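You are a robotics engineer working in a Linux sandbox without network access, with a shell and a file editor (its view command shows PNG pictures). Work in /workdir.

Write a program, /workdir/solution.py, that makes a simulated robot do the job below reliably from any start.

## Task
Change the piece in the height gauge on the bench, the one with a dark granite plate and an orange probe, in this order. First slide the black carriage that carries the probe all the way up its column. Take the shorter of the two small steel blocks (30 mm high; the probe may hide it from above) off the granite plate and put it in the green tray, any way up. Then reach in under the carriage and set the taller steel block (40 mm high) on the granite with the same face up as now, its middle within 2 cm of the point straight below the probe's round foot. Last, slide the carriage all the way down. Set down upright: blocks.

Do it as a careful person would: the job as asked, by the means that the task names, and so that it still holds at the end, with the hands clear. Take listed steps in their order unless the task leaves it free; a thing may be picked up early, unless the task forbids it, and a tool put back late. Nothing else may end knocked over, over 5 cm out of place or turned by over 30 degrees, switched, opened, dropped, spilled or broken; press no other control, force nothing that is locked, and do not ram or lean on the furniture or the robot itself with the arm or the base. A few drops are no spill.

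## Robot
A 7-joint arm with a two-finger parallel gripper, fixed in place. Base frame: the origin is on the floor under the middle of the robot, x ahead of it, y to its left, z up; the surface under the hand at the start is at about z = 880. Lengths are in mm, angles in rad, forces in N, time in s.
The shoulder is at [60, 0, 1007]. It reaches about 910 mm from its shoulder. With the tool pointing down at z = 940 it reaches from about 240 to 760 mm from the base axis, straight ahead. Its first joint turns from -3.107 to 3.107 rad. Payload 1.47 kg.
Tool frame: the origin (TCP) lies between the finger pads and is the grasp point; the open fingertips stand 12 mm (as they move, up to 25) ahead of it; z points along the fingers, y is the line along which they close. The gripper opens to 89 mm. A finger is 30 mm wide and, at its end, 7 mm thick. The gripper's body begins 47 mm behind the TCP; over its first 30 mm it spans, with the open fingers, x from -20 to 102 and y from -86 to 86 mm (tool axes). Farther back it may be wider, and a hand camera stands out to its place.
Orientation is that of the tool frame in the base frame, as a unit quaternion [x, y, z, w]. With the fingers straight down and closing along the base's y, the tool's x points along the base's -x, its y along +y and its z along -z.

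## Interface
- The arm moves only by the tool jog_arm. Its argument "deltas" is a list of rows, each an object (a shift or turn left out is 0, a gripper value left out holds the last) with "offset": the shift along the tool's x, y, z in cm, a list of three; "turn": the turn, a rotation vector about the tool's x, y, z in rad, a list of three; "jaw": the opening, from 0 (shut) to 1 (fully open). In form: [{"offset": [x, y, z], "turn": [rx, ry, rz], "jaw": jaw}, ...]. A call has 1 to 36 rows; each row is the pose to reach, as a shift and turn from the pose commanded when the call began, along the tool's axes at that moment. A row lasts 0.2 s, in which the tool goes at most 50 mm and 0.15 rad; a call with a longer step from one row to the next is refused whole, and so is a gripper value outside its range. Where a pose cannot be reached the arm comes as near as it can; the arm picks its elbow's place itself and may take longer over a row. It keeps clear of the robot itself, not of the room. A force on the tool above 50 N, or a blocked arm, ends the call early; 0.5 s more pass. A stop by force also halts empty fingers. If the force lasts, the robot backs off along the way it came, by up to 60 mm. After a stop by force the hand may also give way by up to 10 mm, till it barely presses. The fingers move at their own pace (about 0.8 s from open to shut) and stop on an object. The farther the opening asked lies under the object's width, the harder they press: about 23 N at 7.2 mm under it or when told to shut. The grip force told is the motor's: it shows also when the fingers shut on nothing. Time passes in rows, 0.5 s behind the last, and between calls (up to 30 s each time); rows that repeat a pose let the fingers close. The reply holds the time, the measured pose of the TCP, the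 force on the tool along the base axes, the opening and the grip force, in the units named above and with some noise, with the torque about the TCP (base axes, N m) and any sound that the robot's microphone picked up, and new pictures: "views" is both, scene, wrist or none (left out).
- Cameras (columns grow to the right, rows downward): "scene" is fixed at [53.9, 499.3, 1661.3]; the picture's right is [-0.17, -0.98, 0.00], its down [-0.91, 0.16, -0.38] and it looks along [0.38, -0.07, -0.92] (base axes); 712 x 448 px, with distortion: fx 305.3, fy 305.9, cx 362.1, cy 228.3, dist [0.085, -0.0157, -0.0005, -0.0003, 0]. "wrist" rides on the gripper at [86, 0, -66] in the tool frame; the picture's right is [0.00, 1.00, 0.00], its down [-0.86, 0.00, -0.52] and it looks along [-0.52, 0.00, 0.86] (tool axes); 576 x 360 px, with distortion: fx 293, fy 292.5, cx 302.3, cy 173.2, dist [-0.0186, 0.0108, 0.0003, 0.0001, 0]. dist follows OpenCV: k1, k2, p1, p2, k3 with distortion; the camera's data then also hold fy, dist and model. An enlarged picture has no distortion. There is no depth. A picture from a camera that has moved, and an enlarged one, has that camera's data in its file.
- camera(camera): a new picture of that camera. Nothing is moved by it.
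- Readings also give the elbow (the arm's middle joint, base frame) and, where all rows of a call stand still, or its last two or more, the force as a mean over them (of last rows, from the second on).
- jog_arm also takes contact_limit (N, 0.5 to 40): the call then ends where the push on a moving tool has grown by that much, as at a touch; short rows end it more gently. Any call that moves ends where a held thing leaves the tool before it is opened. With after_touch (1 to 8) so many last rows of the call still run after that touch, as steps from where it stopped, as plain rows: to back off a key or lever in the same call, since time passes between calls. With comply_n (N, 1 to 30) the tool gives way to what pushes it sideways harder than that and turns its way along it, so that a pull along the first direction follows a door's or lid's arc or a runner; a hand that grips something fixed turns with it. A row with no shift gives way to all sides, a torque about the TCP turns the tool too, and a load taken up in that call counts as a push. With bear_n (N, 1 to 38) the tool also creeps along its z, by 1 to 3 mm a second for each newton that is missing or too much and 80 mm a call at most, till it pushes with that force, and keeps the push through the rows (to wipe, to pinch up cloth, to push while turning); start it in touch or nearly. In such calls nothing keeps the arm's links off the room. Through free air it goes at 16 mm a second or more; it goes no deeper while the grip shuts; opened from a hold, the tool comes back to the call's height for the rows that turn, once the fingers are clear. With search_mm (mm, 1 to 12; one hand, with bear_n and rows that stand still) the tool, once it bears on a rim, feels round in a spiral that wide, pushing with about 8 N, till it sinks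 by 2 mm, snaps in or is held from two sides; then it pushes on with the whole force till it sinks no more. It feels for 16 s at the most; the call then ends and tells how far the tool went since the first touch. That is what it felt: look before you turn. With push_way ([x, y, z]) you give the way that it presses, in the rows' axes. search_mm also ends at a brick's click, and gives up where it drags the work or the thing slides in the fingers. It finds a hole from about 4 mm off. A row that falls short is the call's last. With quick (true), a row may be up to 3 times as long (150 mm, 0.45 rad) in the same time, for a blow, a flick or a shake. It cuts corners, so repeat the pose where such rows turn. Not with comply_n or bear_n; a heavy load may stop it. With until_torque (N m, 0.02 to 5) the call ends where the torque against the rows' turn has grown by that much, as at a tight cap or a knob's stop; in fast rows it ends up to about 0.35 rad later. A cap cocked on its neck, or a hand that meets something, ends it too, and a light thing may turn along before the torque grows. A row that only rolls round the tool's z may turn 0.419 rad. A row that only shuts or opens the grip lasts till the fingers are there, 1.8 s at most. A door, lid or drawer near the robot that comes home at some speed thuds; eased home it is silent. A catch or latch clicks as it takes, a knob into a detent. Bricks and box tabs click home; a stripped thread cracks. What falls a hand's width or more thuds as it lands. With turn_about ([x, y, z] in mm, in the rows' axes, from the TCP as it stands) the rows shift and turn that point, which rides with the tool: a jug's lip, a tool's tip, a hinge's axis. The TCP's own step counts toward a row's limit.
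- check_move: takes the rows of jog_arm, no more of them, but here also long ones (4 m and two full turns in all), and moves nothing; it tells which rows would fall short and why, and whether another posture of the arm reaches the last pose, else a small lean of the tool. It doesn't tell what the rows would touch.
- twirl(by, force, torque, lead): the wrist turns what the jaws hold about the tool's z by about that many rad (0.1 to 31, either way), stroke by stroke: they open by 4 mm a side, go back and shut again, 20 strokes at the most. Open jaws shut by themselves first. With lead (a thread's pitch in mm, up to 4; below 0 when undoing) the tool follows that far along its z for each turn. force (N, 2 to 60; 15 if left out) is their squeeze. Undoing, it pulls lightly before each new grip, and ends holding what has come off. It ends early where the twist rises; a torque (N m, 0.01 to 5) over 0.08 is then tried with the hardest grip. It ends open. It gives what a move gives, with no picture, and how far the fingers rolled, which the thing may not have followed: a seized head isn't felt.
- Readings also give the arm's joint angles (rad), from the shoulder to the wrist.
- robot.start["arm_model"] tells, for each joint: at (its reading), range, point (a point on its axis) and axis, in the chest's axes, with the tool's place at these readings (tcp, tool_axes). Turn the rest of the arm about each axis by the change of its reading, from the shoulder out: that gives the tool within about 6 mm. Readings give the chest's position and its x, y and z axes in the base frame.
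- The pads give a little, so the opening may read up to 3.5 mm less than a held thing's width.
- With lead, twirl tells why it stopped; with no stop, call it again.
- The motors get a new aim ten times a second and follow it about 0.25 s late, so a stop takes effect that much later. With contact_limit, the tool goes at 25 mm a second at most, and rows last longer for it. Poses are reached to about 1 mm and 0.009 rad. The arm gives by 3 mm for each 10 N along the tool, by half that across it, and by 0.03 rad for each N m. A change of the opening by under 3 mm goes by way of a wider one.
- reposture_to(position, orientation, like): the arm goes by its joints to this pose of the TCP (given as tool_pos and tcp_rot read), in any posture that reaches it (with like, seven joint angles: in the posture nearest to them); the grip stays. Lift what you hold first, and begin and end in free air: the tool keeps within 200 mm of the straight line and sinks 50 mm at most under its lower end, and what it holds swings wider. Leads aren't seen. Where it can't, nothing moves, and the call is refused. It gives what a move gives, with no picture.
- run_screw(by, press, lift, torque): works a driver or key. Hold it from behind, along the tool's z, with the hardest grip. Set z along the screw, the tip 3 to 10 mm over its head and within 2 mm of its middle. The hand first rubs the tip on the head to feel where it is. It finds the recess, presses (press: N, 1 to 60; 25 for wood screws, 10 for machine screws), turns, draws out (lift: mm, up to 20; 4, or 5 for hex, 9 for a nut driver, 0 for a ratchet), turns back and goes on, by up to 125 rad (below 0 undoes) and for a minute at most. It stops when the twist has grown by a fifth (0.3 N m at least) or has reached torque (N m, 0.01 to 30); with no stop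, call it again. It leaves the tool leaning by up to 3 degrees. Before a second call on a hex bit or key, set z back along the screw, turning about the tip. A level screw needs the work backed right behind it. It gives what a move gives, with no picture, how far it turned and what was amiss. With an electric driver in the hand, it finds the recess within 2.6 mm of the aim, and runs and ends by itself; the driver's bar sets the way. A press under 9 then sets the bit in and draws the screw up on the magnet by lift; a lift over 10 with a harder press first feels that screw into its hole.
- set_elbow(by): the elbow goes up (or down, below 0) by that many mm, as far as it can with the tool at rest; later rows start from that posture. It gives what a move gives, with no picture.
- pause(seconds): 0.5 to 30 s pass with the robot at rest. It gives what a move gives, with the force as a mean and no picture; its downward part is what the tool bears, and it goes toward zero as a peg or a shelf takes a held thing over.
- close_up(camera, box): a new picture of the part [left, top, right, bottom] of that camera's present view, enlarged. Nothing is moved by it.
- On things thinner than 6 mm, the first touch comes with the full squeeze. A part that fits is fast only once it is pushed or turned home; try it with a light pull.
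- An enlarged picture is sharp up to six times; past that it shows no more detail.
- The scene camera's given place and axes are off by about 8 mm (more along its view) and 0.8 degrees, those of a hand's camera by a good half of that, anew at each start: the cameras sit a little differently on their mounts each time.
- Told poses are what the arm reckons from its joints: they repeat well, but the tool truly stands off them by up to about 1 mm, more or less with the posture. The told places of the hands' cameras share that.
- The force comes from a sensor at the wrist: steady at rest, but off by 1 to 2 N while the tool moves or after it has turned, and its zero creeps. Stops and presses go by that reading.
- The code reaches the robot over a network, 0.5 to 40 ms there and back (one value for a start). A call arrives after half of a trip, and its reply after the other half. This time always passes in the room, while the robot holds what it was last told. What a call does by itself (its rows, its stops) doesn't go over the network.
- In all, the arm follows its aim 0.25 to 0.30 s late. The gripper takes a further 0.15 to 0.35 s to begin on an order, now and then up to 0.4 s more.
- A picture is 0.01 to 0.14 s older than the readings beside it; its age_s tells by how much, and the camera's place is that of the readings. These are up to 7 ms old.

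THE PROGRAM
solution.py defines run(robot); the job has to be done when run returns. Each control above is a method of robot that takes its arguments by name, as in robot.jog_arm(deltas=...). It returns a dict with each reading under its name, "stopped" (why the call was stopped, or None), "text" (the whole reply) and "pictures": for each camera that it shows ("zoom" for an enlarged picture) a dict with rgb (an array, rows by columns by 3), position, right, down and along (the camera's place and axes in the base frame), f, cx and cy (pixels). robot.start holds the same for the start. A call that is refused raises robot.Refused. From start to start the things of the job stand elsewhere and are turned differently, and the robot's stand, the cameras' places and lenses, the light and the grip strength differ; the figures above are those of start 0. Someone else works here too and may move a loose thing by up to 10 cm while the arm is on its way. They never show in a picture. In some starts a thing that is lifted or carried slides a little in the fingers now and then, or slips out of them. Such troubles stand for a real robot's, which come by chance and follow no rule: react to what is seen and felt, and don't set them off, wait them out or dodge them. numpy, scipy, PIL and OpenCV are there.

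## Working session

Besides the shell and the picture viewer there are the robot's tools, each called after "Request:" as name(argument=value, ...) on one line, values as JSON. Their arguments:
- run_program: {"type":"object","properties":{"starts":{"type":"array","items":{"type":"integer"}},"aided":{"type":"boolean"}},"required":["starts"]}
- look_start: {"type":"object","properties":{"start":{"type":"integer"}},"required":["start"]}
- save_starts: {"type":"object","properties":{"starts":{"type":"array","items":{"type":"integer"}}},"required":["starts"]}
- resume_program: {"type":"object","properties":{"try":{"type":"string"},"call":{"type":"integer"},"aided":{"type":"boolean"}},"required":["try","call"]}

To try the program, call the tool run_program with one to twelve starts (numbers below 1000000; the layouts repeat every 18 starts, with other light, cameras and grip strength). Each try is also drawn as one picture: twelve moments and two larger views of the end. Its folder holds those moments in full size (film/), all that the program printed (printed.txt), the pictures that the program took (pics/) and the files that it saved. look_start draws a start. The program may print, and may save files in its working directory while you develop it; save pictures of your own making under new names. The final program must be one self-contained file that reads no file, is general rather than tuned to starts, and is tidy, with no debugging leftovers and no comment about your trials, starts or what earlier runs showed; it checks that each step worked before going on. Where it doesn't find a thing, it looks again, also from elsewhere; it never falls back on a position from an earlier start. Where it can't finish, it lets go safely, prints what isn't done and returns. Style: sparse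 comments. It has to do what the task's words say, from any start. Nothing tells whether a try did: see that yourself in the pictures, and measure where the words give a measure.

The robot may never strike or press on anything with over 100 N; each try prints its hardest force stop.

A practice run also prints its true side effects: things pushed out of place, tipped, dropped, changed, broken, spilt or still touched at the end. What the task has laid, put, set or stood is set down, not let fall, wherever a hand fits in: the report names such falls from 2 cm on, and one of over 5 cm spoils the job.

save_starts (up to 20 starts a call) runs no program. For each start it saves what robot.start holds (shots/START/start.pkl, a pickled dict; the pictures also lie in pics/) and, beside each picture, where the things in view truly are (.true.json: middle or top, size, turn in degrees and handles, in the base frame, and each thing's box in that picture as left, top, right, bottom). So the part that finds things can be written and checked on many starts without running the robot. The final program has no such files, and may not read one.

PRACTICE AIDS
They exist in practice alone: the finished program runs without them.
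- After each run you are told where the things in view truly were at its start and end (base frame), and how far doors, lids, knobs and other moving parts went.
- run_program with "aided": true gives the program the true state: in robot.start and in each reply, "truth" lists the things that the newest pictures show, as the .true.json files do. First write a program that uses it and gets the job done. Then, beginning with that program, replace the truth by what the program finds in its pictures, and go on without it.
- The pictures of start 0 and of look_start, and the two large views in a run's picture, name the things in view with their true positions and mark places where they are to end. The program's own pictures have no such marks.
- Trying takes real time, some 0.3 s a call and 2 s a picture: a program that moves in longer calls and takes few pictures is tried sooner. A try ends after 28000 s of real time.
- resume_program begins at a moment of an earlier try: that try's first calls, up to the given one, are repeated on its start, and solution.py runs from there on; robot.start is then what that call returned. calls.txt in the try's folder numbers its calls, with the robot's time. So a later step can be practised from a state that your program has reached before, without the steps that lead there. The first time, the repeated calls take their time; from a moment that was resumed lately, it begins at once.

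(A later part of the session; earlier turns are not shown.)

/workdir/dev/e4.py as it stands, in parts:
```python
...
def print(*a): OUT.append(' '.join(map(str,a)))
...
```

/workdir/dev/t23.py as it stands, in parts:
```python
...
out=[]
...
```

Request:
run_program(starts=[5413,5402,5403,5407,5410,5406])

```text
start 5413: the program ran to its end; ended at 263 s after 166 calls; force stops 0; side effects: none; picture: runs/023_start5413/film.png
truly, at the start (base frame, mm): probe carriage middle [593.0, 525.0, 1107.0], slid to 40.0 (shut 0.0, open 90.0); setting block middle [567.0, 475.0, 945.0], turned -155.0 degrees; parts tray middle [177.0, 318.0, 905.0], turned -45.0 degrees; setting block middle [332.0, 132.0, 900.0], turned 136.0 degrees; probe spot top [552.0, 481.0, 930.0], turned -45.0 degrees
truly, at the end (base frame, mm): probe carriage middle [593.0, 525.0, 1057.0], slid to 90.0 (shut 0.0, open 90.0); setting block middle [175.0, 315.0, 899.0], turned -155.0 degrees; parts tray middle [177.0, 318.0, 905.0], turned -45.0 degrees; setting block middle [551.0, 480.0, 950.0], turned 108.0 degrees; probe spot top [552.0, 481.0, 930.0], turned -45.0 degrees; probe plunger middle [552.0, 481.0, 992.0], slid to 40.0 (shut 0.0, open 60.0); right swing clamp of pallet twenty-three middle [491.0, 770.0, 1134.0], turned to 0.0 degrees (shut 0.0, open 95.0); calibration pallet middle [250.0, 639.0, 953.0], turned -45.0 degrees; zero button middle [786.0, 482.0, 985.0], slid to -0.0 (shut 0.0, open 3.0); parts brush middle [643.0, 742.0, 897.0], turned 43.0 degrees; fixture pallet middle [478.0, 867.0, 1065.0], turned -45.0 degrees; cast housing middle [497.0, 886.0, 1102.0], turned -27.0 degrees; rubber stamp middle [764.0, 311.0, 919.0], turned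 -45.0 degrees
truly, parts that move: probe carriage slides from 0 (shut) to 90 (open) mm: 40 at the start, -0 to 90 on the way, 90 at the end; probe plunger slides from 0 (shut) to 60 (open) mm: -0 at the start, -0 to 40 on the way, 40 at the end; right swing clamp of pallet twenty-three turns from 0 (shut) to 95 (open) degrees: 0 at the start, 0 to 0 on the way, 0 at the end; zero button slides from 0 (shut) to 3 (open) mm: -0 at the start, -0 to -0 on the way, -0 at the end; spray bottle trigger turns from 0 (shut) to 20 (open) degrees: -0 at the start, -0 to -0 on the way, -0 at the end
Done: short block in the tray, tall block under the probe, carriage down.

start 5402: the simulator could not run this start; take another

start 5403: the program ran to its end; ended at 282 s after 187 calls; force stops 0; side effects: none; picture: runs/023_start5403/film.png
truly, at the start (base frame, mm): probe carriage middle [593.0, 525.0, 1107.0], slid to 40.0 (shut 0.0, open 90.0); setting block middle [552.0, 481.0, 945.0], turned -45.0 degrees; parts tray middle [161.0, 288.0, 905.0], turned 49.0 degrees; setting block middle [558.0, 36.0, 900.0], turned 168.0 degrees; probe spot top [552.0, 481.0, 930.0], turned -45.0 degrees
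truly, at the end (base frame, mm): probe carriage middle [593.0, 525.0, 1057.0], slid to 90.0 (shut 0.0, open 90.0); setting block middle [157.0, 288.0, 899.0], turned -34.0 degrees; parts tray middle [161.0, 289.0, 905.0], turned 49.0 degrees; setting block middle [551.0, 482.0, 950.0], turned -161.0 degrees; probe spot top [552.0, 481.0, 930.0], turned -45.0 degrees; probe plunger middle [552.0, 481.0, 992.0], slid to 40.0 (shut 0.0, open 60.0); calibration pallet middle [250.0, 639.0, 953.0], turned -45.0 degrees; zero button middle [786.0, 482.0, 985.0], slid to -0.0 (shut 0.0, open 3.0); parts brush middle [643.0, 742.0, 897.0], turned 43.0 degrees; fixture pallet middle [478.0, 867.0, 1065.0], turned -45.0 degrees; rubber stamp middle [764.0, 311.0, 919.0], turned -45.0 degrees
truly, parts that move: probe carriage slides from 0 (shut) to 90 (open) mm: 40 at the start, -0 to 90 on the way, 90 at the end; probe plunger slides from 0 (shut) to 60 (open) mm: -0 at the start, -0 to 40 on the way, 40 at the end; zero button slides from 0 (shut) to 3 (open) mm: -0 at the start, -0 to -0 on the way, -0 at the end; spray bottle trigger turns from 0 (shut) to 20 (open) degrees: -0 at the start, -0 to -0 on the way, -0 at the end; right swing clamp of pallet twenty-three turns from 0 (shut) to 95 (open) degrees: 0 at the start, 0 to 0 on the way, 0 at the end
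Done: short block in the tray, tall block under the probe, carriage down.

start 5407: the program ran to its end; ended at 386 s after 255 calls; force stops 0; side effects: setting block tipped; comparator carriage was not taken as far as it goes; picture: runs/023_start5407/film.png
truly, at the start (base frame, mm): probe carriage middle [526.0, -664.0, 1107.0], slid to 40.0 (shut 0.0, open 90.0); setting block middle [485.0, -641.0, 945.0], turned -62.0 degrees; parts tray middle [318.0, -247.0, 905.0], turned -135.0 degrees; setting block middle [125.0, -595.0, 900.0], turned -28.0 degrees; probe spot top [481.0, -622.0, 930.0], turned -135.0 degrees
truly, at the end (base frame, mm): probe carriage middle [526.0, -664.0, 1147.0], slid to -0.0 (shut 0.0, open 90.0); setting block middle [320.0, -252.0, 899.0], turned -85.0 degrees; parts tray middle [318.0, -247.0, 905.0], turned -135.0 degrees; setting block middle [125.0, -736.0, 895.0], turned -31.0 degrees; probe spot top [481.0, -622.0, 930.0], turned -135.0 degrees; probe plunger middle [481.0, -622.0, 1042.0], slid to -0.0 (shut 0.0, open 60.0)
truly, parts that move: probe carriage slides from 0 (shut) to 90 (open) mm: 40 at the start, -0 to 40 on the way, -0 at the end; probe plunger slides from 0 (shut) to 60 (open) mm: -0 at the start, -0 to -0 on the way, -0 at the end; right swing clamp of pallet twenty-three turns from 0 (shut) to 95 (open) degrees: 0 at the start, 0 to 0 on the way, 0 at the end; zero button slides from 0 (shut) to 3 (open) mm: -0 at the start, -0 to -0 on the way, -0 at the end; spray bottle trigger turns from 0 (shut) to 20 (open) degrees: -0 at the start, -0 to -0 on the way, -0 at the end
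Could not set the tall block under the probe: the hand has no room at the block
Could not set the tall block under the probe: the hand has no room at the block
Could not set the tall block under the probe: the hand has no room at the block
Not done: set the tall block under the probe; slide the carriage down

start 5410: the program ran to its end; ended at 257 s after 165 calls; force stops 0; side effects: none; picture: runs/023_start5410/film.png
truly, at the start (base frame, mm): probe carriage middle [664.0, 525.0, 1107.0], slid to 40.0 (shut 0.0, open 90.0); setting block middle [639.0, 479.0, 945.0], turned 23.0 degrees; parts tray middle [247.0, 318.0, 905.0], turned -45.0 degrees; setting block middle [459.0, 284.0, 900.0], turned 180.0 degrees; probe spot top [622.0, 481.0, 930.0], turned -45.0 degrees
truly, at the end (base frame, mm): probe carriage middle [664.0, 525.0, 1057.0], slid to 90.0 (shut 0.0, open 90.0); setting block middle [247.0, 316.0, 899.0], turned 23.0 degrees; parts tray middle [247.0, 318.0, 905.0], turned -45.0 degrees; setting block middle [621.0, 480.0, 950.0], turned -166.0 degrees; probe spot top [622.0, 481.0, 930.0], turned -45.0 degrees; probe plunger middle [622.0, 481.0, 992.0], slid to 40.0 (shut 0.0, open 60.0); right swing clamp of pallet twenty-three middle [562.0, 770.0, 1134.0], turned to 0.0 degrees (shut 0.0, open 95.0); calibration pallet middle [321.0, 639.0, 953.0], turned -45.0 degrees; zero button middle [857.0, 482.0, 985.0], slid to -0.0 (shut 0.0, open 3.0); parts brush middle [714.0, 742.0, 897.0], turned 43.0 degrees; fixture pallet middle [549.0, 867.0, 1065.0], turned -45.0 degrees; cast housing middle [568.0, 886.0, 1102.0], turned -27.0 degrees; rubber stamp middle [834.0, 311.0, 919.0], turned -45.0 degrees
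truly, parts that move: probe carriage slides from 0 (shut) to 90 (open) mm: 40 at the start, -0 to 90 on the way, 90 at the end; probe plunger slides from 0 (shut) to 60 (open) mm: -0 at the start, -0 to 40 on the way, 40 at the end; right swing clamp of pallet twenty-three turns from 0 (shut) to 95 (open) degrees: 0 at the start, 0 to 0 on the way, 0 at the end; zero button slides from 0 (shut) to 3 (open) mm: -0 at the start, -0 to -0 on the way, -0 at the end; spray bottle trigger turns from 0 (shut) to 20 (open) degrees: -0 at the start, -0 to -0 on the way, -0 at the end
Done: short block in the tray, tall block under the probe, carriage down.

start 5406: the program ran to its end; ended at 258 s after 167 calls; force stops 0; side effects: none; picture: runs/023_start5406/film.png
truly, at the start (base frame, mm): probe carriage middle [526.0, -664.0, 1107.0], slid to 40.0 (shut 0.0, open 90.0); setting block middle [484.0, -612.0, 945.0], turned -84.0 degrees; parts tray middle [318.0, -247.0, 905.0], turned -135.0 degrees; setting block middle [52.0, -556.0, 900.0], turned -99.0 degrees; probe spot top [481.0, -622.0, 930.0], turned -135.0 degrees
truly, at the end (base frame, mm): probe carriage middle [526.0, -664.0, 1057.0], slid to 90.0 (shut 0.0, open 90.0); setting block middle [318.0, -242.0, 899.0], turned -84.0 degrees; parts tray middle [318.0, -247.0, 905.0], turned -135.0 degrees; setting block middle [481.0, -622.0, 950.0], turned -84.0 degrees; probe spot top [481.0, -622.0, 930.0], turned -135.0 degrees; probe plunger middle [481.0, -622.0, 992.0], slid to 40.0 (shut 0.0, open 60.0); right swing clamp of pallet twenty-three middle [771.0, -561.0, 1134.0], turned to 0.0 degrees (shut 0.0, open 95.0); calibration pallet middle [639.0, -321.0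, 953.0], turned -135.0 degrees; parts brush middle [743.0, -714.0, 897.0], turned -47.0 degrees; fixture pallet middle [867.0, -549.0, 1065.0], turned -135.0 degrees; cast housing middle [886.0, -568.0, 1102.0], turned -117.0 degrees; rubber stamp middle [311.0, -834.0, 919.0], turned -135.0 degrees
truly, parts that move: probe carriage slides from 0 (shut) to 90 (open) mm: 40 at the start, -0 to 90 on the way, 90 at the end; probe plunger slides from 0 (shut) to 60 (open) mm: -0 at the start, -0 to 40 on the way, 40 at the end; right swing clamp of pallet twenty-three turns from 0 (shut) to 95 (open) degrees: 0 at the start, 0 to 0 on the way, 0 at the end; zero button slides from 0 (shut) to 3 (open) mm: -0 at the start, -0 to -0 on the way, -0 at the end; left swing clamp of pallet twenty-three turns from 0 (shut) to 95 (open) degrees: 0 at the start, 0 to 0 on the way, 0 at the end; spray bottle trigger turns from 0 (shut) to 20 (open) degrees: -0 at the start, -0 to -0 on the way, -0 at the end
Done: short block in the tray, tall block under the probe, carriage down.
```

```bash
cd /workdir/dev; awk '/STEP set the tall/{p=1} p' ../runs/023_start5407/out.txt | grep -v "^pic\|^travel\|jog 1 {}" | cut -c1-250 | head -50
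```

```text
STEP set the tall block under the probe
jog 14 {} [ 166.1 -597.6 1055.6] err [-1.96  1.3   1.1 ] 0.01 q [-0.8   0.49 -0.83  1.31  0.37  1.38 -1.18] F [-0.9 -0.7  0.5] 88.50 None
REPOSTURE [-0.8   0.49 -0.83  1.31  0.37  1.38 -1.18] [-1.4   0.39  0.01  1.31 -0.01  1.34 -0.97] [ 0.02 -0.   -0.03  0.    0.01 -0.   -0.01] dt 1.70 dq 0.84 None
candidate 0.76 T(125.2 -596.3 881.3 155d 35x30x40)
jog 14 {} [ 103.5 -625.2 1056.1] err [-0.39 -0.08 -0.18] 0.00 q [-1.31  0.48 -0.29  1.18  0.14  1.4   0.41] F [-0.1  0.7 -0.6] 88.50 None
BLOCK 0.93 T(124.9 -594.8 881.3 151d 35x30x40) 2 [0.52, 0.62, 0.93, 0.4, 0.65]
TALL at [-270.66 -232.17  -50.  ] False
GRASP G(turn 0 tilt 0 b0 h29 o54) 7.00
jog 13 {} [ 133.6 -600.1 1021.1] err [-0.07 -0.52  0.81] 0.00 q [-1.39  0.47 -0.09  1.26  0.04  1.42 -0.97] F [-0.4 -0.9  0.4] 88.50 None
CONFIRM 0.45 0.93 [-0.5 -0.5  0. ] 0.76
grip 54 53.50 [ 133.9 -600.1 1021.2] [-0.4 -1.   0.5]
jog 3 {} [ 124.  -594.6  964.6] err [-0.53  0.55 -0.69] 0.00 q [-1.44  0.44 -0.03  1.46  0.01  1.24 -0.98] F [-0.7 -1.   0.5] 53.50 None
CONFIRM 0.25 0.88 [-0.72 -0.12 -1.43] 0.00
jog 14 {'contact_limit': 6} [ 124.6 -595.5  910.4] err [ 0.07 -0.35  0.11] 0.01 q [-1.43  0.48 -0.04  1.55  0.02  1.1  -0.98] F [-0.1  0.   0.3] 53.50 None
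grip 0 30.00 [ 124.9 -595.6  910.5] [0.1 0.2 0.2]
jog 13 {} [ 358.6 -514.4  991.5] err [-8.91 -4.93  0.78] 0.03 q [-1.13  0.42  0.12  1.42 -0.05  1.3  -1.08] F [ 0.4  0.5 -0.2] 0.00 stopped in row 13: the held thing left the tool; the commanded pose is now the measured one
grip 54 53.50 [ 357.3 -515.5  991.1] [-0.4  0.  -0.1]
jog 8 {} [ 366.5 -514.5 1100.1] err [-0.78  0.34 -1.  ] 0.00 q [-1.09  0.51  0.1   0.96 -0.05  1.67 -1.07] F [-0.2  0.2 -0.1] 53.50 None
grip 89.00 88.50 [ 366.3 -514.3 1101. ] [-0.2  0.1  0. ]
jog 2 {} [ 336.6 -528.3 1103.5] err [ 0.55 -0.66 -1.  ] 0.00 q [-1.13  0.37  0.07  1.2  -0.03  1.48 -0.96] F [-0.3  0.  -0.7] 88.50 None
candidate 0.59 T(412.0 -550.0 931.3 156d 35x30x40)
rejected [(0.44868959405150566, T(407.6 -538.6 931.3 168d 40x30x35))]
candidate 0.53 T(403.6 -515.3 931.3 168d 35x30x40)
rejected [(0.38191439301004243, T(419.1 -520.1 931.3 148d 30x30x35))]
candidate 0.51 T(387.0 -635.6 931.3 62d 35x30x40)
rejected [(0.33445484198894015, T(383.1 -644.1 931.3 62d 40x30x35))]
jog 14 {} [ 282.  -570.3 1105.6] err [-0.19  0.19 -0.68] 0.01 q [-1.08  0.46 -0.19  1.06  0.09  1.54  0.44] F [ 0.1  1.  -0.9] 88.50 None
candidate 0.66 T(279.0 -635.3 881.3 137d 35x30x40)
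rejected [(0.6065701784628444, T(276.6 -641.8 881.3 48d 30x30x35))]
candidate 0.49 T(290.6 -611.6 931.3 46d 35x30x40)
rejected [(0.4955657339054566, T(292.0 -613.6 931.3 135d 40x30x35))]
candidate 0.46 T(333.3 -625.3 931.3 5d 35x30x40)
rejected [(0.4270166439790971, T(315.5 -630.8 931.3 34d 35x30x30))]
candidate 0.58 T(268.0 -647.3 911.3 44d 35x30x40 slant -30)
rejected [(0.6092332995743023, T(269.7 -646.7 909.3 135d 30x40x35 slant 4))]
candidate 0.52 T(290.0 -635.6 911.3 39d 35x30x40)
rejected [(0.646833686205963, T(273.1 -644.0 913.1 48d 35x30x40 slant -7))]
candidate 0.47 T(297.3 -466.6 911.3 81d 35x30x40 slant 45)
rejected [(0.49949025460528423, T(282.1 -471.4 919.9 51d 40x30x35 slant -40))]
jog 14 {} [ 239.4 -516.6 1099.8] err [-0.    0.37  0.16] 0.01 q [-0.89  0.18 -0.41  1.48  0.08  1.4   1.97] F [ 1.6  3.6 -2.1] 88.50 None
candidate 0.64 T(322.6 -637.6 931.3 43d 35x30x40)
rejected [(0.5691841732961747, T(309.0 -623.8 931.3 41d 35x30x30))]
candidate 0.64 T(232.3 -547.3 931.3 47d 35x30x40)
rejected [(0.613000627003795, T(232.0 -547.8 931.3 46d 35x30x40))]
candidate 0.58 T(291.3 -606.0 931.3 37d 35x30x40)
rejected [(0.6457984012031811, T(292.0 -602.8 931.3 223d 40x30x35))]
candidate 0.60 T(233.3 -550.3 911.3 138d 35x30x40 slant 15)
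jog 8 {} [ 183.  -587.9 1098.1] err [ 0.03 -0.55  0.24] 0.00 q [-1.25  0.54 -0.27  0.95  0.24  1.69  0.92] F [ 0.7  2.  -1.1] 88.50 None
PERCHED 2 [(0.62, T(248.1 -557.6 902.2 46d 40x35x30 slant 1)), (0.62, T(248.2 -557.7 902.4 136d 35x40x30 slant 0)), (0.62, T(248.2 -557.7 902.5 136d 35x40x30 slant 0))]
TALL at [-210.08 -118.59  -29.05] True
```

View /workdir/runs/023_start5407/film.png

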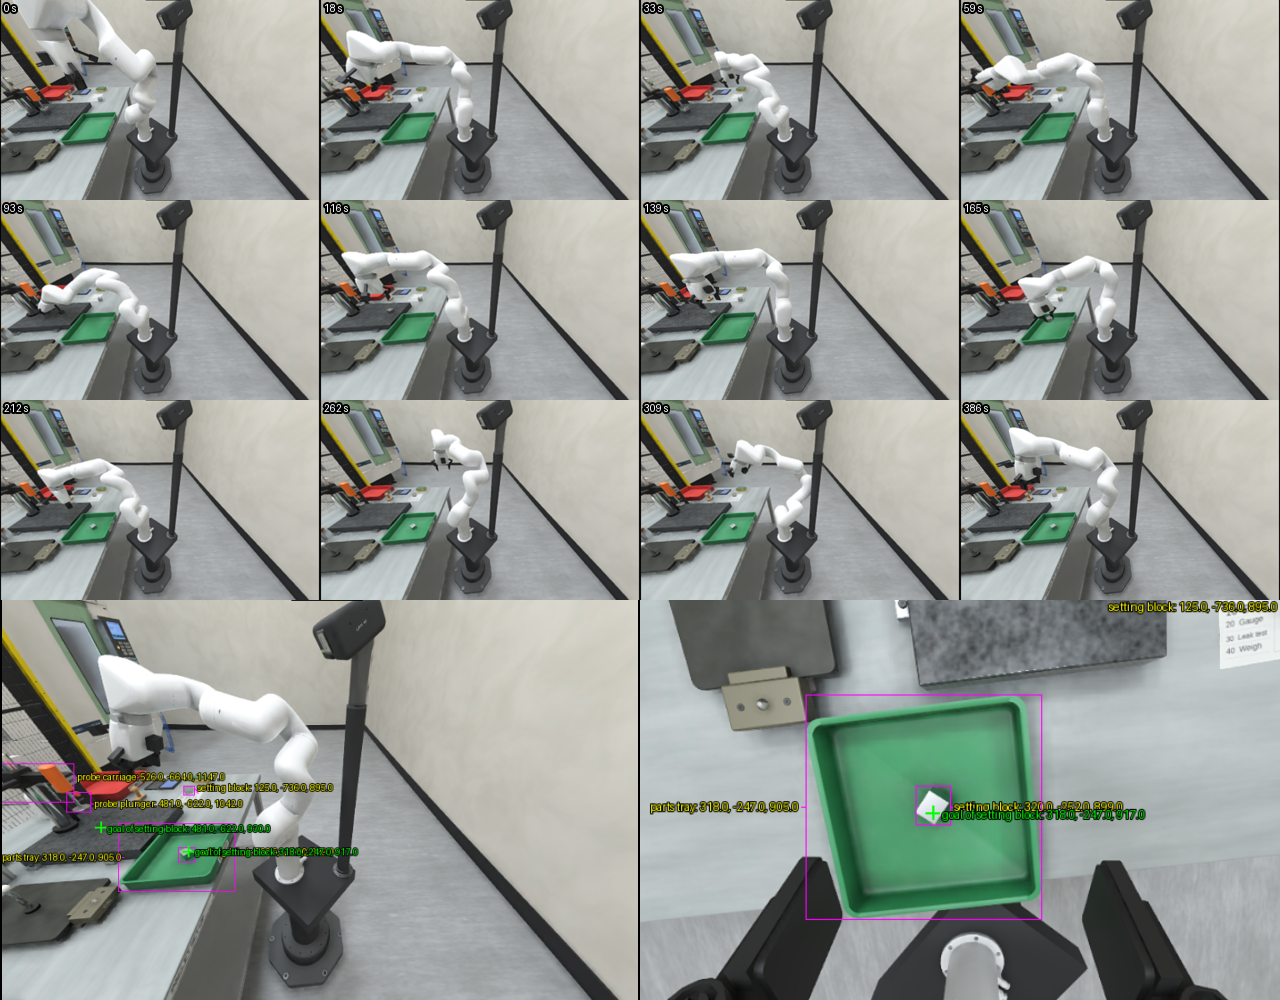

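```bash
cd /workdir/dev; awk '/STEP set the tall/{p=1} p' ../runs/023_start5407/out.txt | grep -E "STEP|PERCH|BLOCK|TALL at|TRAY" | cut -c1-200; cat p_see.py
```

```text
STEP set the tall block under the probe
BLOCK 0.93 T(124.9 -594.8 881.3 151d 35x30x40) 2 [0.52, 0.62, 0.93, 0.4, 0.65]
TALL at [-270.66 -232.17  -50.  ] False
PERCHED 2 [(0.62, T(248.1 -557.6 902.2 46d 40x35x30 slant 1)), (0.62, T(248.2 -557.7 902.4 136d 35x40x30 slant 0)), (0.62, T(248.2 -557.7 902.5 136d 35x40x30 slant 0))]
TALL at [-210.08 -118.59  -29.05] True
TRAY 0.55 T(317.8 -251.5 881.3 135d 250x250x50)
STEP set the tall block under the probe
BLOCK 0.42 T(145.3 -649.0 881.3 51d 40x35x30) 2 [0.25, 0.29, 0.23, 0.42, 0.32]
BLOCK 0.91 T(124.9 -735.4 881.3 239d 40x35x30) 2 [0.42, 0.42, 0.34, 0.91, 0.66]
TALL at [-171.01 -331.34  -50.  ] True
TRAY 0.52 T(318.1 -251.5 881.3 45d 250x250x50)
STEP set the tall block under the probe
BLOCK 0.92 T(124.3 -736.6 881.3 238d 40x35x30) 2 [-0.16, 0.39, 0.62, 0.92, 0.69]
TALL at [-170.59 -332.57  -50.  ] True
TRAY 0.54 T(318.1 -251.4 881.3 135d 250x250x50)
# ---------------------------------------------------------------- pictures

class View:
    """A picture freed of distortion, with its camera."""

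    def __init__(self, picture, mount=np.zeros(6), arm=None):
        self.focal = np.array([picture["f"], picture.get("fy", picture["f"])])
        self.centre = np.array([picture["cx"], picture["cy"]]) - 0.5
        self.rgb = np.ascontiguousarray(picture["rgb"])
        self.extent = np.array(self.rgb.shape[1::-1])
        if picture.get("dist") is not None:
            lens = np.vstack([np.column_stack([np.diag(self.focal), self.centre]), UP])
            maps = cv2.initUndistortRectifyMap(lens, np.array(picture["dist"], float), None, lens,
                                               self.rgb.shape[1::-1], cv2.CV_32FC1)
            self.rgb = cv2.remap(self.rgb, *maps, cv2.INTER_CUBIC, borderMode=cv2.BORDER_REPLICATE)
        self.told_place = np.array(picture["position"], float)
        self.told_axes = np.column_stack([picture[key] for key in ("right", "down", "along")])
        self.remount(mount)
        covered = np.zeros(self.rgb.shape[:2], np.uint8)
        if arm is not None:
            self.tool_pos, self.tool_rot, self.opening = arm.pos, arm.measured_rot, arm.opening
            for low, high in finger_boxes(arm.opening):
                spots = self.pixels(arm.pos + lattice(low, high, 100) @ self.tool_rot.T)
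                cv2.fillConvexPoly(covered, cv2.convexHull(spots.astype(np.int32)), 1)
        self.clear = cv2.distanceTransform(1 - covered, cv2.DIST_L2, 3) > 0.02 * self.focal[0]
        self.clear[[0, -1]] = self.clear[:, [0, -1]] = False
        self.edge_fields = {}

    def remount(self, mount):
        self.place = self.told_place + self.told_axes @ mount[:3]
        self.axes = self.told_axes @ turned(mount[3:])

    def depth(self, points):
        return (points - self.place) @ self.axes[:, 2]

    def pixels(self, points):
        seen = (points - self.place) @ self.axes
        return seen[..., :2] / np.maximum(seen[..., 2:], 5.0) * self.focal + self.centre

    def rays(self, pixels):
        flat = (pixels - self.centre) / self.focal
        return flat @ self.axes[:, :2].T + self.axes[:, 2]

    def on_level(self, pixels, height):
        rays = self.rays(pixels)
        return self.place + rays * (height - self.place[2]) / np.minimum(rays[..., 2:], -1e-3)

    def pick(self, image, pixels):
        column, row = np.moveaxis(np.clip(np.rint(pixels), 0, self.extent - 1).astype(int), -1, 0)
        return image[row, column]

    def shows(self, points):
        return self.pick(self.clear, self.pixels(points)) & (self.depth(points) > 30)

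    def coloured(self, hues, saturation):
        rgb = cv2.GaussianBlur(self.rgb, (0, 0), 0.7).astype(np.float32)
        grey = rgb[(rgb.min(2) > 0.7 * rgb.max(2)) & (rgb.max(2) > 50) & (rgb.max(2) < 245)]
        if len(grey) > 20000:
            rgb *= grey.mean() / grey.mean(0)
        hue, sat, value = cv2.split(cv2.cvtColor(rgb, cv2.COLOR_RGB2HSV))
        return (hue > hues[0]) & (hue < hues[1]) & (sat > saturation) & (sat * value > 18)

    def edges(self, blur):
        """Edge strength from 0 to 1 at twice the gradient's angle, spread over blur pixels."""
        if not self.edge_fields:
            image = np.sqrt(self.rgb.astype(np.float32) + 10)
            image = cv2.GaussianBlur(image, (0, 0), 1.0) - cv2.GaussianBlur(image, (0, 0), 6.0)
            dy, dx = np.gradient(image, axis=(0, 1))
            field = np.dstack([(dx * dx - dy * dy).sum(2), (2 * dx * dy).sum(2)])
            energy = (dx * dx + dy * dy).sum(2)
            around = cv2.GaussianBlur(energy, (0, 0), 3.0)
            grain = np.percentile(around, 15) + 1e-5
            self.edge_fields[0] = field / (0.5 * energy + 1.5 * around + 2 * grain)[..., None]
        blur = max(0.5, round(2 * blur) / 2)
        if blur not in self.edge_fields:
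            spread = cv2.GaussianBlur(self.edge_fields[0], (0, 0), blur)
            self.edge_fields[blur] = spread * np.float32(np.hypot(1, blur / 1.5))
        return self.edge_fields[blur]

    def edge_support(self, starts, ends, slack, samples, of_hand=False):
        """For lines in space: how well edges follow each, its length and the share in view."""
        first, last = self.pixels(starts).astype(np.float32), self.pixels(ends).astype(np.float32)
        field = self.edges(slack * self.focal[0] / max(np.median(self.depth(starts)), 80))
        dx, dy = np.moveaxis(last - first, -1, 0)
        square = dx * dx + dy * dy + 1e-6
        total, seen = 0.0, 0.0
        for part in (np.arange(samples, dtype=np.float32) + 0.5) / samples:
            spots = first + (last - first) * part
            shown = self.pick(self.clear, spots) | of_hand
            total = total + cv2.remap(field, spots, None, cv2.INTER_LINEAR) * shown[..., None]
            seen = seen + shown
        support = (total[..., 0] * (dy * dy - dx * dx) - total[..., 1] * 2 * dx * dy) / square
        return support / np.maximum(seen, 1), np.sqrt(square), seen / samples


def best_first(fits):
    return sorted(fits, key=lambda fit: -fit[0])


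def climb(score, start, steps, slacks):
    """Pattern search for the best score(candidates, slack), with steps that shrink with slack."""
    best = np.array(start, float)
    pattern = lattice(-np.sign(steps), np.sign(steps), 1) * steps
    for slack in slacks:
        for scale in (slack, slack / 3):
            for _ in range(12):
                scores = score(best + pattern * scale, slack)
                if scores.max() <= scores[len(pattern) // 2]:
                    break
                best = best + pattern[scores.argmax()] * scale
    return best, scores.max()


BOX_CORNERS = np.array([[x, y, z] for z in (0, 1)
                        for x, y in ((0.5, -0.5), (0.5, 0.5), (-0.5, 0.5), (-0.5, -0.5))])
BOX_EDGES = np.array([(k + a, (k + step) % 4 + b)
                      for a, b, step in ((4, 4, 1), (0, 0, 1), (0, 4, 0)) for k in range(4)])
SLANTS = np.radians(np.arange(-45, 46, 15))


def box_score(views, poses, size, slack, samples=10):
    """How well the pictures show the near edges of a box at each pose (x, y, z, yaw, slant)."""
    axes = Rotation.from_euler("ZY", poses[:, 3:]).as_matrix()
    middles = poses[:, None, :3] + UP * size[2] / 2
    shape = (BOX_CORNERS - UP / 2) * size
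    corners = middles + shape @ axes.transpose(0, 2, 1)
    starts, ends = corners[:, BOX_EDGES[:, 0]], corners[:, BOX_EDGES[:, 1]]
    halfway = shape[BOX_EDGES].mean(1)
    total = 0.0
    for view in views:
        visible = ((view.place - middles) @ axes * halfway > halfway ** 2).any(2)
        support, length, seen = view.edge_support(starts, ends, slack, samples)
        weight = np.minimum(length * view.depth(middles) / view.focal[0], 20) * visible
        support = 1 - np.exp(-4 * np.maximum(support, -0.1))
        total = total + ((support * weight * seen).sum(1)
                         / np.maximum((weight * seen).sum(1), 0.9 * weight.sum(1) + 1))
    return total / len(views)


def fit_block(views, guess, slacks, steps=(1, 1, 0, 0.05, 0)):
    """The block near a guess, with its score."""
    pose, score = climb(lambda poses, slack: box_score(views, poses, guess.size, slack),
                        [*guess.foot, guess.yaw, guess.slant], np.array(steps), slacks)
    return score, Thing(pose[:3], pose[3], guess.size, pose[4])


def search_blocks(view, feet, size, slack, count, slants=(0.0,)):
    """The likeliest places among feet for a block in one picture, the best first."""
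    feet = feet[view.shows(feet + UP * size[2] / 2)]
    if not len(feet):
        return []
    turns = list(product(np.arange(0, np.pi, np.pi / 15), slants))
    scores = np.vstack([np.column_stack([
        box_score([view], np.hstack([part, np.tile(turn, (len(part), 1))]), size, slack, 4)
        for turn in turns]) for part in np.array_split(feet, len(feet) // 4000 + 1)])
    found, best = [], scores.max(1)
    while len(found) < count and best.max() > 0.2:
        k = best.argmax()
        yaw, slant = turns[scores[k].argmax()]
        found.append(best_first(fit_block([view], Thing(feet[k], yaw + turn, size, slant),
                                          (slack, slack / 2)) for turn in (0, np.pi / 2))[0])
        best[np.linalg.norm(feet - feet[k], axis=1) < 5 * slack] = -1
    return best_first(found)


def standing_fits(view, foot, sizes):
    feet = foot + lattice((-15, -15, 0), (15, 15, 0), 1.5)
    return best_first(fit for size in sizes for fit in search_blocks(view, feet, size, 1.0, 3))


def agreed_fits(fits, others):
    """Fits from two views, paired and scored down by how much they differ."""
    for (score, a), (other_score, b) in product(fits, others):
        if a.size == b.size:
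            turn = wrap(b.yaw - a.yaw, np.pi / 2 if a.size[0] == a.size[1] else np.pi)
            yield ((score + other_score - abs(turn)) / 2 - np.linalg.norm(a.foot - b.foot) / 50,
                   Thing((a.foot + b.foot) / 2, a.yaw + turn / 2, a.size))


def perched_fits(views, foot, size):
    """Fits in two views for a block at any height and slant."""
    feet = foot + lattice((-16, -16, 0), (16, 16, 0), 2)
    for sides in sorted(set(permutations(size))):
        for _, guess in search_blocks(views[0], feet, sides, 1.5, 2, SLANTS):
            along = guess.foot + np.outer(np.arange(-40, 60), unit(guess.middle - views[0].place))
            poses = np.hstack([along, np.tile([guess.yaw, guess.slant], (len(along), 1))])
            guess.foot = along[box_score(views, poses, sides, 1.5).argmax()]
            yield fit_block(views, guess, (1.5, 0.8), (1, 1, 1, 0.05, 0.05))


def label_match(view, block, normal):
    """How well a side of the tall block shows its size label, upright and upside down."""
    flat = lattice((-7, -14), (7, 14), 0.2).reshape(71, -1, 2)
    face = block.middle + normal * block.size[1] / 2 + flat @ [-UP, np.cross(UP, normal)]
    seen = cv2.remap(view.rgb.mean(2, dtype=np.float32), view.pixels(face).astype(np.float32), None,
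                     cv2.INTER_CUBIC)
    ink = np.zeros((40, 116), np.float32)
    for sign, left, width, height in (("4", 7, 17, 23), ("0", 26, 15, 23),
                                      ("m", 54, 24, 17), ("m", 84, 24, 17)):
        drawn = cv2.putText(np.zeros((150, 150), np.uint8), sign, (5, 120),
                            cv2.FONT_HERSHEY_SIMPLEX, 4, 255, 12)
        x, y, w, h = cv2.boundingRect(drawn)
        ink[32 - height:32, left:left + width] = cv2.resize(
            drawn[y:y + h, x:x + w], (width, height), interpolation=cv2.INTER_AREA)
    seen, ink = (cv2.GaussianBlur(image, (0, 0), 1.5) - cv2.GaussianBlur(image, (0, 0), 6)
                 for image in (seen, ink))
    return np.array([cv2.matchTemplate(seen, -way, cv2.TM_CCOEFF_NORMED).max()
                     for way in (ink, ink[::-1, ::-1])])


def ring(radius, height, count=16):
    angles = np.linspace(0, 2 * np.pi, count + 1)
    return np.column_stack([radius * np.cos(angles), radius * np.sin(angles), 0 * angles + height])


def probe_sightings(view):
    """Orange patches shaped like the probe, as (likeness, middle), the best first."""
    mask = view.coloured(*ORANGE).astype(np.uint8)
    count, labels, stats, middles = cv2.connectedComponentsWithStats(
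        cv2.morphologyEx(mask, cv2.MORPH_OPEN, np.ones((3, 3), np.uint8)))
    half = (PROBE_HIGH - PROBE_LOW) / 2
    body = np.vstack([ring(PROBE_RADIUS, -half), ring(PROBE_RADIUS, half)])
    found = []
    for k in range(1, count):
        middle = view.on_level(middles[k], BENCH_Z + PLATE_HEIGHT + TRAVEL / 2 + PROBE_LOW + half)
        if stats[k, cv2.CC_STAT_AREA] < 40 or not 350 < np.hypot(*middle[:2]) < 1000:
            continue
        outline = np.zeros_like(mask)
        cv2.fillConvexPoly(outline, cv2.convexHull(view.pixels(middle + body).astype(np.int32)), 1)
        patch, outline = labels == k, (outline > 0) & view.clear
        likeness = (patch & outline).sum() / (patch | outline).sum()
        if likeness > 0.35:
            found.append((likeness, middle))
    return best_first(found)


def placed(points, poses):
    """Points of a thing at each of the poses (x, y, z, yaw)."""
    cos, sin = np.cos(poses[:, 3:4]), np.sin(poses[:, 3:4])
    x, y, z = points.T
    return poses[:, None, :3] + np.stack([cos * x - sin * y, sin * x + cos * y, 0 * cos + z], -1)


def gauge_score(views, states, slack, plate_share=0.5):
    """How well the pictures show the gauge in each state (x, y, z, yaw, carriage height)."""
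    plate = np.array([[PLATE_FRONT, -PLATE_HALF, 0], [PLATE_FRONT, PLATE_HALF, 0],
                      [PLATE_BACK, PLATE_HALF, 0], [PLATE_BACK, -PLATE_HALF, 0]])
    plate -= 2 * np.sign(plate)  # the chamfer
    plate = np.stack([plate, np.roll(plate, 1, axis=0)])
    rods = ((np.array([UP * PROBE_LOW, UP * PROBE_HIGH]), PROBE_RADIUS),
            (np.array([[COLUMN_X, y, HANDLE_Z] for y in (35, 98)]), HANDLE_RADIUS))
    usual = np.median(states, axis=0)
    raised = states[:, :4] + states[:, 4:] * [0, 0, 1, 0]
    total = 0.0
    for view in views:
        eye = Thing(usual[:3] + UP * usual[4], usual[3]).local(view.place)
        lines = []
        for ends, radius in rods:
            side = unit(np.cross(ends[1] - ends[0], eye - ends[0])) * radius
            lines += [ends + side, ends - side]
        for height, near in ((PROBE_LOW, 1), (PROBE_HIGH, -1)):
            rim = ring(PROBE_RADIUS - 1, height)
            lines += [np.array([a, b]) for a, b in zip(rim, rim[1:])
                      if near * (a + b)[:2] @ eye[:2] > 0]
        for (starts, ends), poses, share in ((plate, states, plate_share),
                                             (np.stack(lines, 1), raised, 1 - plate_share)):
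            support, length, seen = view.edge_support(placed(starts, poses), placed(ends, poses),
                                                      slack, 16)
            total = total + share * (support * length * seen).sum(1) / ((length * seen).sum(1) + 20)
    return total / len(views)


def fit_gauge(views, gauge, lift, slacks):
    state, score = climb(lambda states, slack: gauge_score(views, states, slack),
                         [*gauge.foot, gauge.yaw, lift], np.array([1, 1, 0, 0.006, 1]), slacks)
    return score, Thing(state[:3], state[3]), state[4]


def gauge_reading(view, gauge):
    """The height of the probe's foot over the granite."""
    heights, rim = np.arange(0, TRAVEL, 0.5), ring(FOOT_RADIUS, FOOT_HEIGHT, 24)
    feet = (gauge.foot + np.outer(heights, UP))[:, None]
    return heights[view.edge_support(feet + rim[:-1], feet + rim[1:], 1.5, 4)[0].mean(1).argmax()]


def search_gauge(views, near):
    """The gauge whose probe stands about here, with its score and its carriage's height."""
    across, aims = [], []
    for view in views:
        for _, middle in probe_sightings(view):
            if np.linalg.norm(middle - near) < 150:
                ray = unit(middle - view.place)
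                across.append(np.eye(3) - np.outer(ray, ray))
                aims.append(across[-1] @ view.place)
                break
    if len(across) < 2:
        return 0.0, None, None
    probe = np.linalg.solve(sum(across), sum(aims))
    foot = np.r_[probe[:2], BENCH_Z + PLATE_HEIGHT]
    lift = probe[2] - foot[2] - (PROBE_LOW + PROBE_HIGH) / 2
    states = np.array([[*foot, yaw, lift] for yaw in np.radians(np.arange(-180, 180))])
    yaw = states[gauge_score(views, states, 8.0, plate_share=1.0).argmax(), 3]
    return fit_gauge(views, Thing(foot, yaw), lift, (8.0,))


def finger_shift(views):
    """How far the fingertips appear from where they are, along the tool's axes."""
    def score(shifts, slack):
        total = 0.0
        for view in views:
            tip, half = finger_reach(view.opening), view.opening / 2 + 1.6
            lines = np.array([[(x0, side * y0, z0), (x1, side * y1, z1)] for side in (-1, 1)
                              for x0, y0, z0, x1, y1, z1 in (
                                  (11, half, tip, -11, half, tip),
                                  (-16, half, tip - 5, -16, half, tip - 22),
                                  (14.6, half + 1, tip - 1.3, 14.6, half + 5, tip - 1.3))])
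            starts, ends = (view.tool_pos + (lines[:, k] + shifts[:, None]) @ view.tool_rot.T
                            for k in (0, 1))
            total = total + view.edge_support(starts, ends, slack, 10, of_hand=True)[0].mean(1)
        return total / len(views)

    shifts = lattice((-18, -18, -18), (18, 18, 18), 1.5)
    shift, support = climb(score, shifts[score(shifts, 0.8).argmax()], np.ones(3), (0.6, 0.2))
    DBG("fingers", shift, support)
    return shift if support > 0.2 else None


def calibrate(views, gauge):
    """How the hand camera sits on its mount, and the granite's height, from its grain."""
    ground = gauge.world(lattice((PLATE_FRONT, -PLATE_HALF, 0), (PLATE_BACK, PLATE_HALF, 0), 1.0))
    ground = ground.reshape(int(PLATE_BACK - PLATE_FRONT) + 1, -1, 3)
    maps = []
    for view in views:
        spots = view.pixels(ground).astype(np.float32)
        shade = np.log(view.rgb.mean(2, dtype=np.float32) + 10)
        flat = cv2.remap(shade, spots, None, cv2.INTER_CUBIC)
        grain = cv2.GaussianBlur(flat, (0, 0), 1.3) - cv2.GaussianBlur(flat, (0, 0), 5)
        grain /= np.sqrt(cv2.GaussianBlur(grain * grain, (0, 0), 6)) + 1e-3
        maps.append(grain * view.shows(ground))
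    half, reach, pairs = 18, 22, []
    for a, b in combinations(range(len(views)), 2):
        padded, matches = np.pad(maps[b], reach), []
        for i, j in lattice((26, 26), np.array(maps[a].shape) - 27, 24).astype(int):
            patch = maps[a][i - half:i + half + 1, j - half:j + half + 1]
            if not patch.all():
                continue
            fit = cv2.matchTemplate(padded[i - half:i + half + 2 * reach + 1,
                                           j - half:j + half + 2 * reach + 1],
                                    patch, cv2.TM_CCOEFF_NORMED)
            row, column = np.unravel_index(fit.argmax(), fit.shape)
            if fit.max() > 0.6 and 0 < row < 2 * reach and 0 < column < 2 * reach:
                fine = [0.5 * (low - high) / (low - 2 * peak + high - 1e-9) for low, peak, high in
                        (fit[row - 1:row + 2, column], fit[row, column - 1:column + 2])]
                shift = [row - reach + fine[0], column - reach + fine[1], 0]
                twin = ground[i, j] + turned(UP * gauge.yaw) @ shift
                matches.append((views[a].pixels(ground[i, j]), views[b].pixels(twin)))
        if len(matches) >= 8:
            pairs.append((views[a], views[b], *np.array(matches).transpose(1, 0, 2)))
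    if len(pairs) < 2:
        return None
    first, shift = views[0], finger_shift(views)
    if shift is None:
        return None
    tips = np.array([[0, y * first.opening, finger_reach(first.opening)] for y in (-0.5, 0.5)])
    tips = first.tool_pos + tips @ first.tool_rot.T
    tips_seen = first.pixels(tips + first.tool_rot @ shift)

    def misfit(state):
        for view in views:
            view.remount(state[:6])
        gaps = [(a.on_level(in_a, state[6]) - b.on_level(in_b, state[6]))[:, :2].ravel()
                for a, b, in_a, in_b in pairs]
        tip_gaps = np.tile((first.pixels(tips) - tips_seen).ravel() / 3, 20)
        return np.concatenate([*gaps, tip_gaps, state[:3] / 4, state[3:6] / 0.008])

    result = least_squares(misfit, [0, 0, 0, 0, 0, 0, gauge.foot[2]], loss="soft_l1", f_scale=0.5,
                           x_scale=[1, 1, 1, 0.002, 0.002, 0.002, 1])
    error = np.median(np.abs(misfit(result.x)))
    DBG("calib", [len(p[2]) for p in pairs], result.x[:3], np.degrees(result.x[3:6]), result.x[6], error)
    return (result.x[:6], result.x[6]) if error < 1.0 else None


def fit_tray(view, bench):
    """The green tray in a picture, with the share of its outline that was seen."""
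    mask = cv2.morphologyEx((view.coloured(*GREEN) & view.clear).astype(np.uint8),
                            cv2.MORPH_OPEN, np.ones((3, 3), np.uint8))
    corners = (BOX_CORNERS * TRAY) * np.where(BOX_CORNERS[:, 2:], 1.0, 0.95)
    inner = ndimage.binary_erosion(view.clear, iterations=3)
    best = (0.0, None)
    for contour in cv2.findContours(mask, cv2.RETR_EXTERNAL, cv2.CHAIN_APPROX_NONE)[0]:
        border = contour[:, 0].astype(float)
        spread = view.on_level(border, bench + TRAY[2])[:, :2].astype(np.float32)
        middle, _, angle = cv2.minAreaRect(spread)
        border = border[view.pick(inner, border)]
        if cv2.contourArea(spread) < 15000 or np.hypot(*middle) > 950 or len(border) < 40:
            continue

        def outline(pose):
            spots = view.pixels(Thing(np.r_[pose[:2], bench], pose[2]).world(corners))
            return spots[cv2.convexHull(spots.astype(np.float32), returnPoints=False)[:, 0]]

        def misfit(pose):
            hull = outline(pose)
            normals = unit(np.roll(hull, -1, axis=0) - hull)[:, ::-1] * [1, -1]
            return ((border[:, None] - hull) * normals).sum(2).max(1)

        for turn in (0, 0.5, 1.0):
            pose = [*middle, np.radians(angle) + turn]
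            for scale in (10, 2):
                pose = least_squares(misfit, pose, loss="cauchy", f_scale=scale,
                                     x_scale=[1, 1, 0.01], max_nfev=40).x
            round_it = np.abs(np.diff(outline(pose), axis=0, append=outline(pose)[:1])).max(1).sum()
            share = (np.abs(misfit(pose)) < 3).sum() / round_it
            if share > best[0]:
                best = (share, Thing(np.r_[pose[:2], bench], pose[2], TRAY))
    return best
```

```bash
cd /workdir; cat > dev/t25.py <<'EOF'
import glob,re
n=0
for f in sorted(glob.glob('/workdir/runs/0*/out.txt')):
    run=f.split('/')[3]
    if run[:3] in ('010','011'): continue
    n+=1
    L=open(f).read().split('\n')
    for i,l in enumerate(L):
        if 'left the tool' in l:
            g=[x for x in L[:i] if x.startswith('grip 0')][-1]; st=[x for x in L[:i] if x.startswith('STEP')][-1]; gr=[x for x in L[:i] if x.startswith(('GRASP','TIP'))][-1]
            b=[x for x in L[i:] if x.startswith(('BLOCK','PERCHED')) and not re.match(r'BLOCK 0\.[0-6]',x)]
            print(run,st[9:18],gr[6:34],'from',re.search(r'\[.*?\]',g).group(0),'|',re.sub(r' err.*in row',' row',l)[:62],'|',b[0][:56] if b else None)
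print(n)
EOF
python3 dev/t25.py
```

```text
006_start11 the tall  Grasp(turn=3.141592653589793 from [ 338.4 -209.4  909.1] | jog 20 {} [524.2 -97.3 990.5] row 15: the held thing left the  | BLOCK 0.93 Thing(foot=array([ 440.8 , -176.41,  880.42])
006_start11 the tall  Grasp(turn=3.141592653589793 from [ 440.5 -176.2  908.8] | jog 16 {} [ 446.1 -174.5  990.8] row 7: the held thing left th | BLOCK 0.89 Thing(foot=array([ 439.39, -176.85,  880.42])
006_start11 the tall  Grasp(turn=0.0, tilt=0.0, be from [ 440.2 -176.4  909. ] | jog 16 {} [ 468.6 -157.   989.9] row 8: the held thing left th | BLOCK 0.91 Thing(foot=array([ 433.48, -192.81,  880.42])
006_start5 the tall  Grasp(turn=0.0, tilt=0.0, be from [422.4 126.9 910.8] | jog 15 {} [426.8 142.7 989.7] row 7: the held thing left the t | BLOCK 0.84 Thing(foot=array([422.22, 126.29, 881.95]), y
007_start17 the tall  G(turn 180 tilt 0 b0 h29 o54 from [279.7 251.3 909.6] | jog 13 {} [286.9 281.4 989.4] row 8: the held thing left the t | BLOCK 0.85 T(279.2 251.9 880.2 -18d 35x30x40) False dict
007_start3 the short G(turn 0 tilt 0 b0 h29 o54)  from [452.3 384.  960.8] | jog 12 {} [269.2 353.9 981.8] row 10: the held thing left the  | BLOCK 0.80 T(559.0 35.9 882.2 169d 35x30x40) False dict_
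007_start5 the short G(turn 180 tilt 0 b0 h29 o54 from [452.4 450.8 960.9] | jog 11 {} [270.9 431.4 981.5] row 9: the held thing left the t | BLOCK 0.81 T(422.1 126.8 881.9 136d 35x30x40) False dict
007_start5 the tall  G(turn 0 tilt 0 b0 h29 o54)  from [422.4 127.9 910.8] | jog 15 {} [444.4 185.  991.5] row 9: the held thing left the t | BLOCK 0.75 T(512.5 126.4 881.9 28d 40x30x35) False dict_
008_start8 the short G(turn 107 tilt 0 b0 h29 o63 from [223.7 444.1 912.4] | jog 10 {} [139.3 412.7 988. ] row 10: the held thing left the  | PERCHED 2 [(0.82, T(234.3 435.0 885.2 49d 30x35x30 slant
012_start108 the short G(turn 180 tilt 0 b0 h29 o54 from [437.8 437.9 959.1] | jog 11 {} [287.5 431.2 980.9] row 9: the held thing left the t | BLOCK 0.96 T(391.6 448.9 930.4 29d 35x30x30) 2 [0.96, 0.
012_start114 the short G(turn 0 tilt 0 b0 h29 o54)  from [ 365.4 -508.1  957.9] | jog 11 {} [ 318.1 -243.2  978.8] row 1: the held thing left th | BLOCK 0.99 T(351.1 -314.8 883.1 107d 35x30x30) 2 [0.99, 
013_start119 the tall  G(turn 180 tilt 0 b0 h29 o54 from [ 338.7 -210.   909.1] | jog 20 {} [ 479.8 -128.1  920.6] row 9: the held thing left th | BLOCK 0.93 T(369.1 -202.4 880.6 25d 35x30x40) 2 [0.43, 0
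014_start5 the short G(turn 0 tilt 0 b0 h29 o54)  from [476.7 376.  959.3] | jog 12 {} [363.  402.5 990.8] row 8: the held thing left the t | BLOCK 0.97 T(473.0 376.6 929.8 69d 35x30x30) 2 [0.97, 0.
015_start2003 the short G(turn 180 tilt 0 b0 h29 o54 from [435.8 439.2 959.3] | jog 12 {} [262.8 423.1 993.9] row 11: the held thing left the  | BLOCK 0.96 T(404.6 442.2 930.7 75d 35x30x30) 2 [0.96, 0.
015_start2004 the short G(turn 0 tilt 0 b0 h29 o54)  from [ 369.  -509.   955.9] | jog 12 {} [ 345.3 -311.1  989.3] row 12: the held thing left t | BLOCK 0.93 T(359.9 -456.5 927.0 264d 35x30x30) 2 [0.93, 
016_start3601 the short G(turn 270 tilt 0 b4 h29 o59 from [400.6 525.5 959.1] | jog 13 {} [342.8 491.1 993.6] row 8: the held thing left the t | BLOCK 0.91 T(401.9 528.5 930.1 135d 35x30x30) 2 [0.91, 0
016_start3601 the short G(turn 270 tilt 0 b4 h29 o59 from [399.3 526.  959.2] | jog 12 {} [285.1 454.  994.4] row 9: the held thing left the t | BLOCK 0.87 T(435.4 536.2 930.1 156d 35x30x30) 2 [0.87, 0
016_start3608 the tall  G(turn 180 tilt 0 b0 h29 o54 from [433.3 149.9 907.3] | jog 15 {} [435.2 213.9 988.4] row 10: the held thing left the  | BLOCK 0.97 T(434.9 209.1 879.0 221d 35x30x40) 2 [0.6, 0.
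023_start5407 the short G(turn 0 tilt 0 b0 h29 o54)  from [ 368.4 -510.1  959.5] | jog 12 {} [ 346.2 -312.3  996.4] row 12: the held thing left t | BLOCK 0.97 T(362.5 -469.6 931.3 94d 35x30x30) 2 [0.97, 0
023_start5407 the tall  G(turn 0 tilt 0 b0 h29 o54)  from [ 124.9 -595.6  910.5] | jog 13 {} [ 358.6 -514.4  991.5] row 13: the held thing left t | PERCHED 2 [(0.62, T(248.1 -557.6 902.2 46d 40x35x30 slan
66
```

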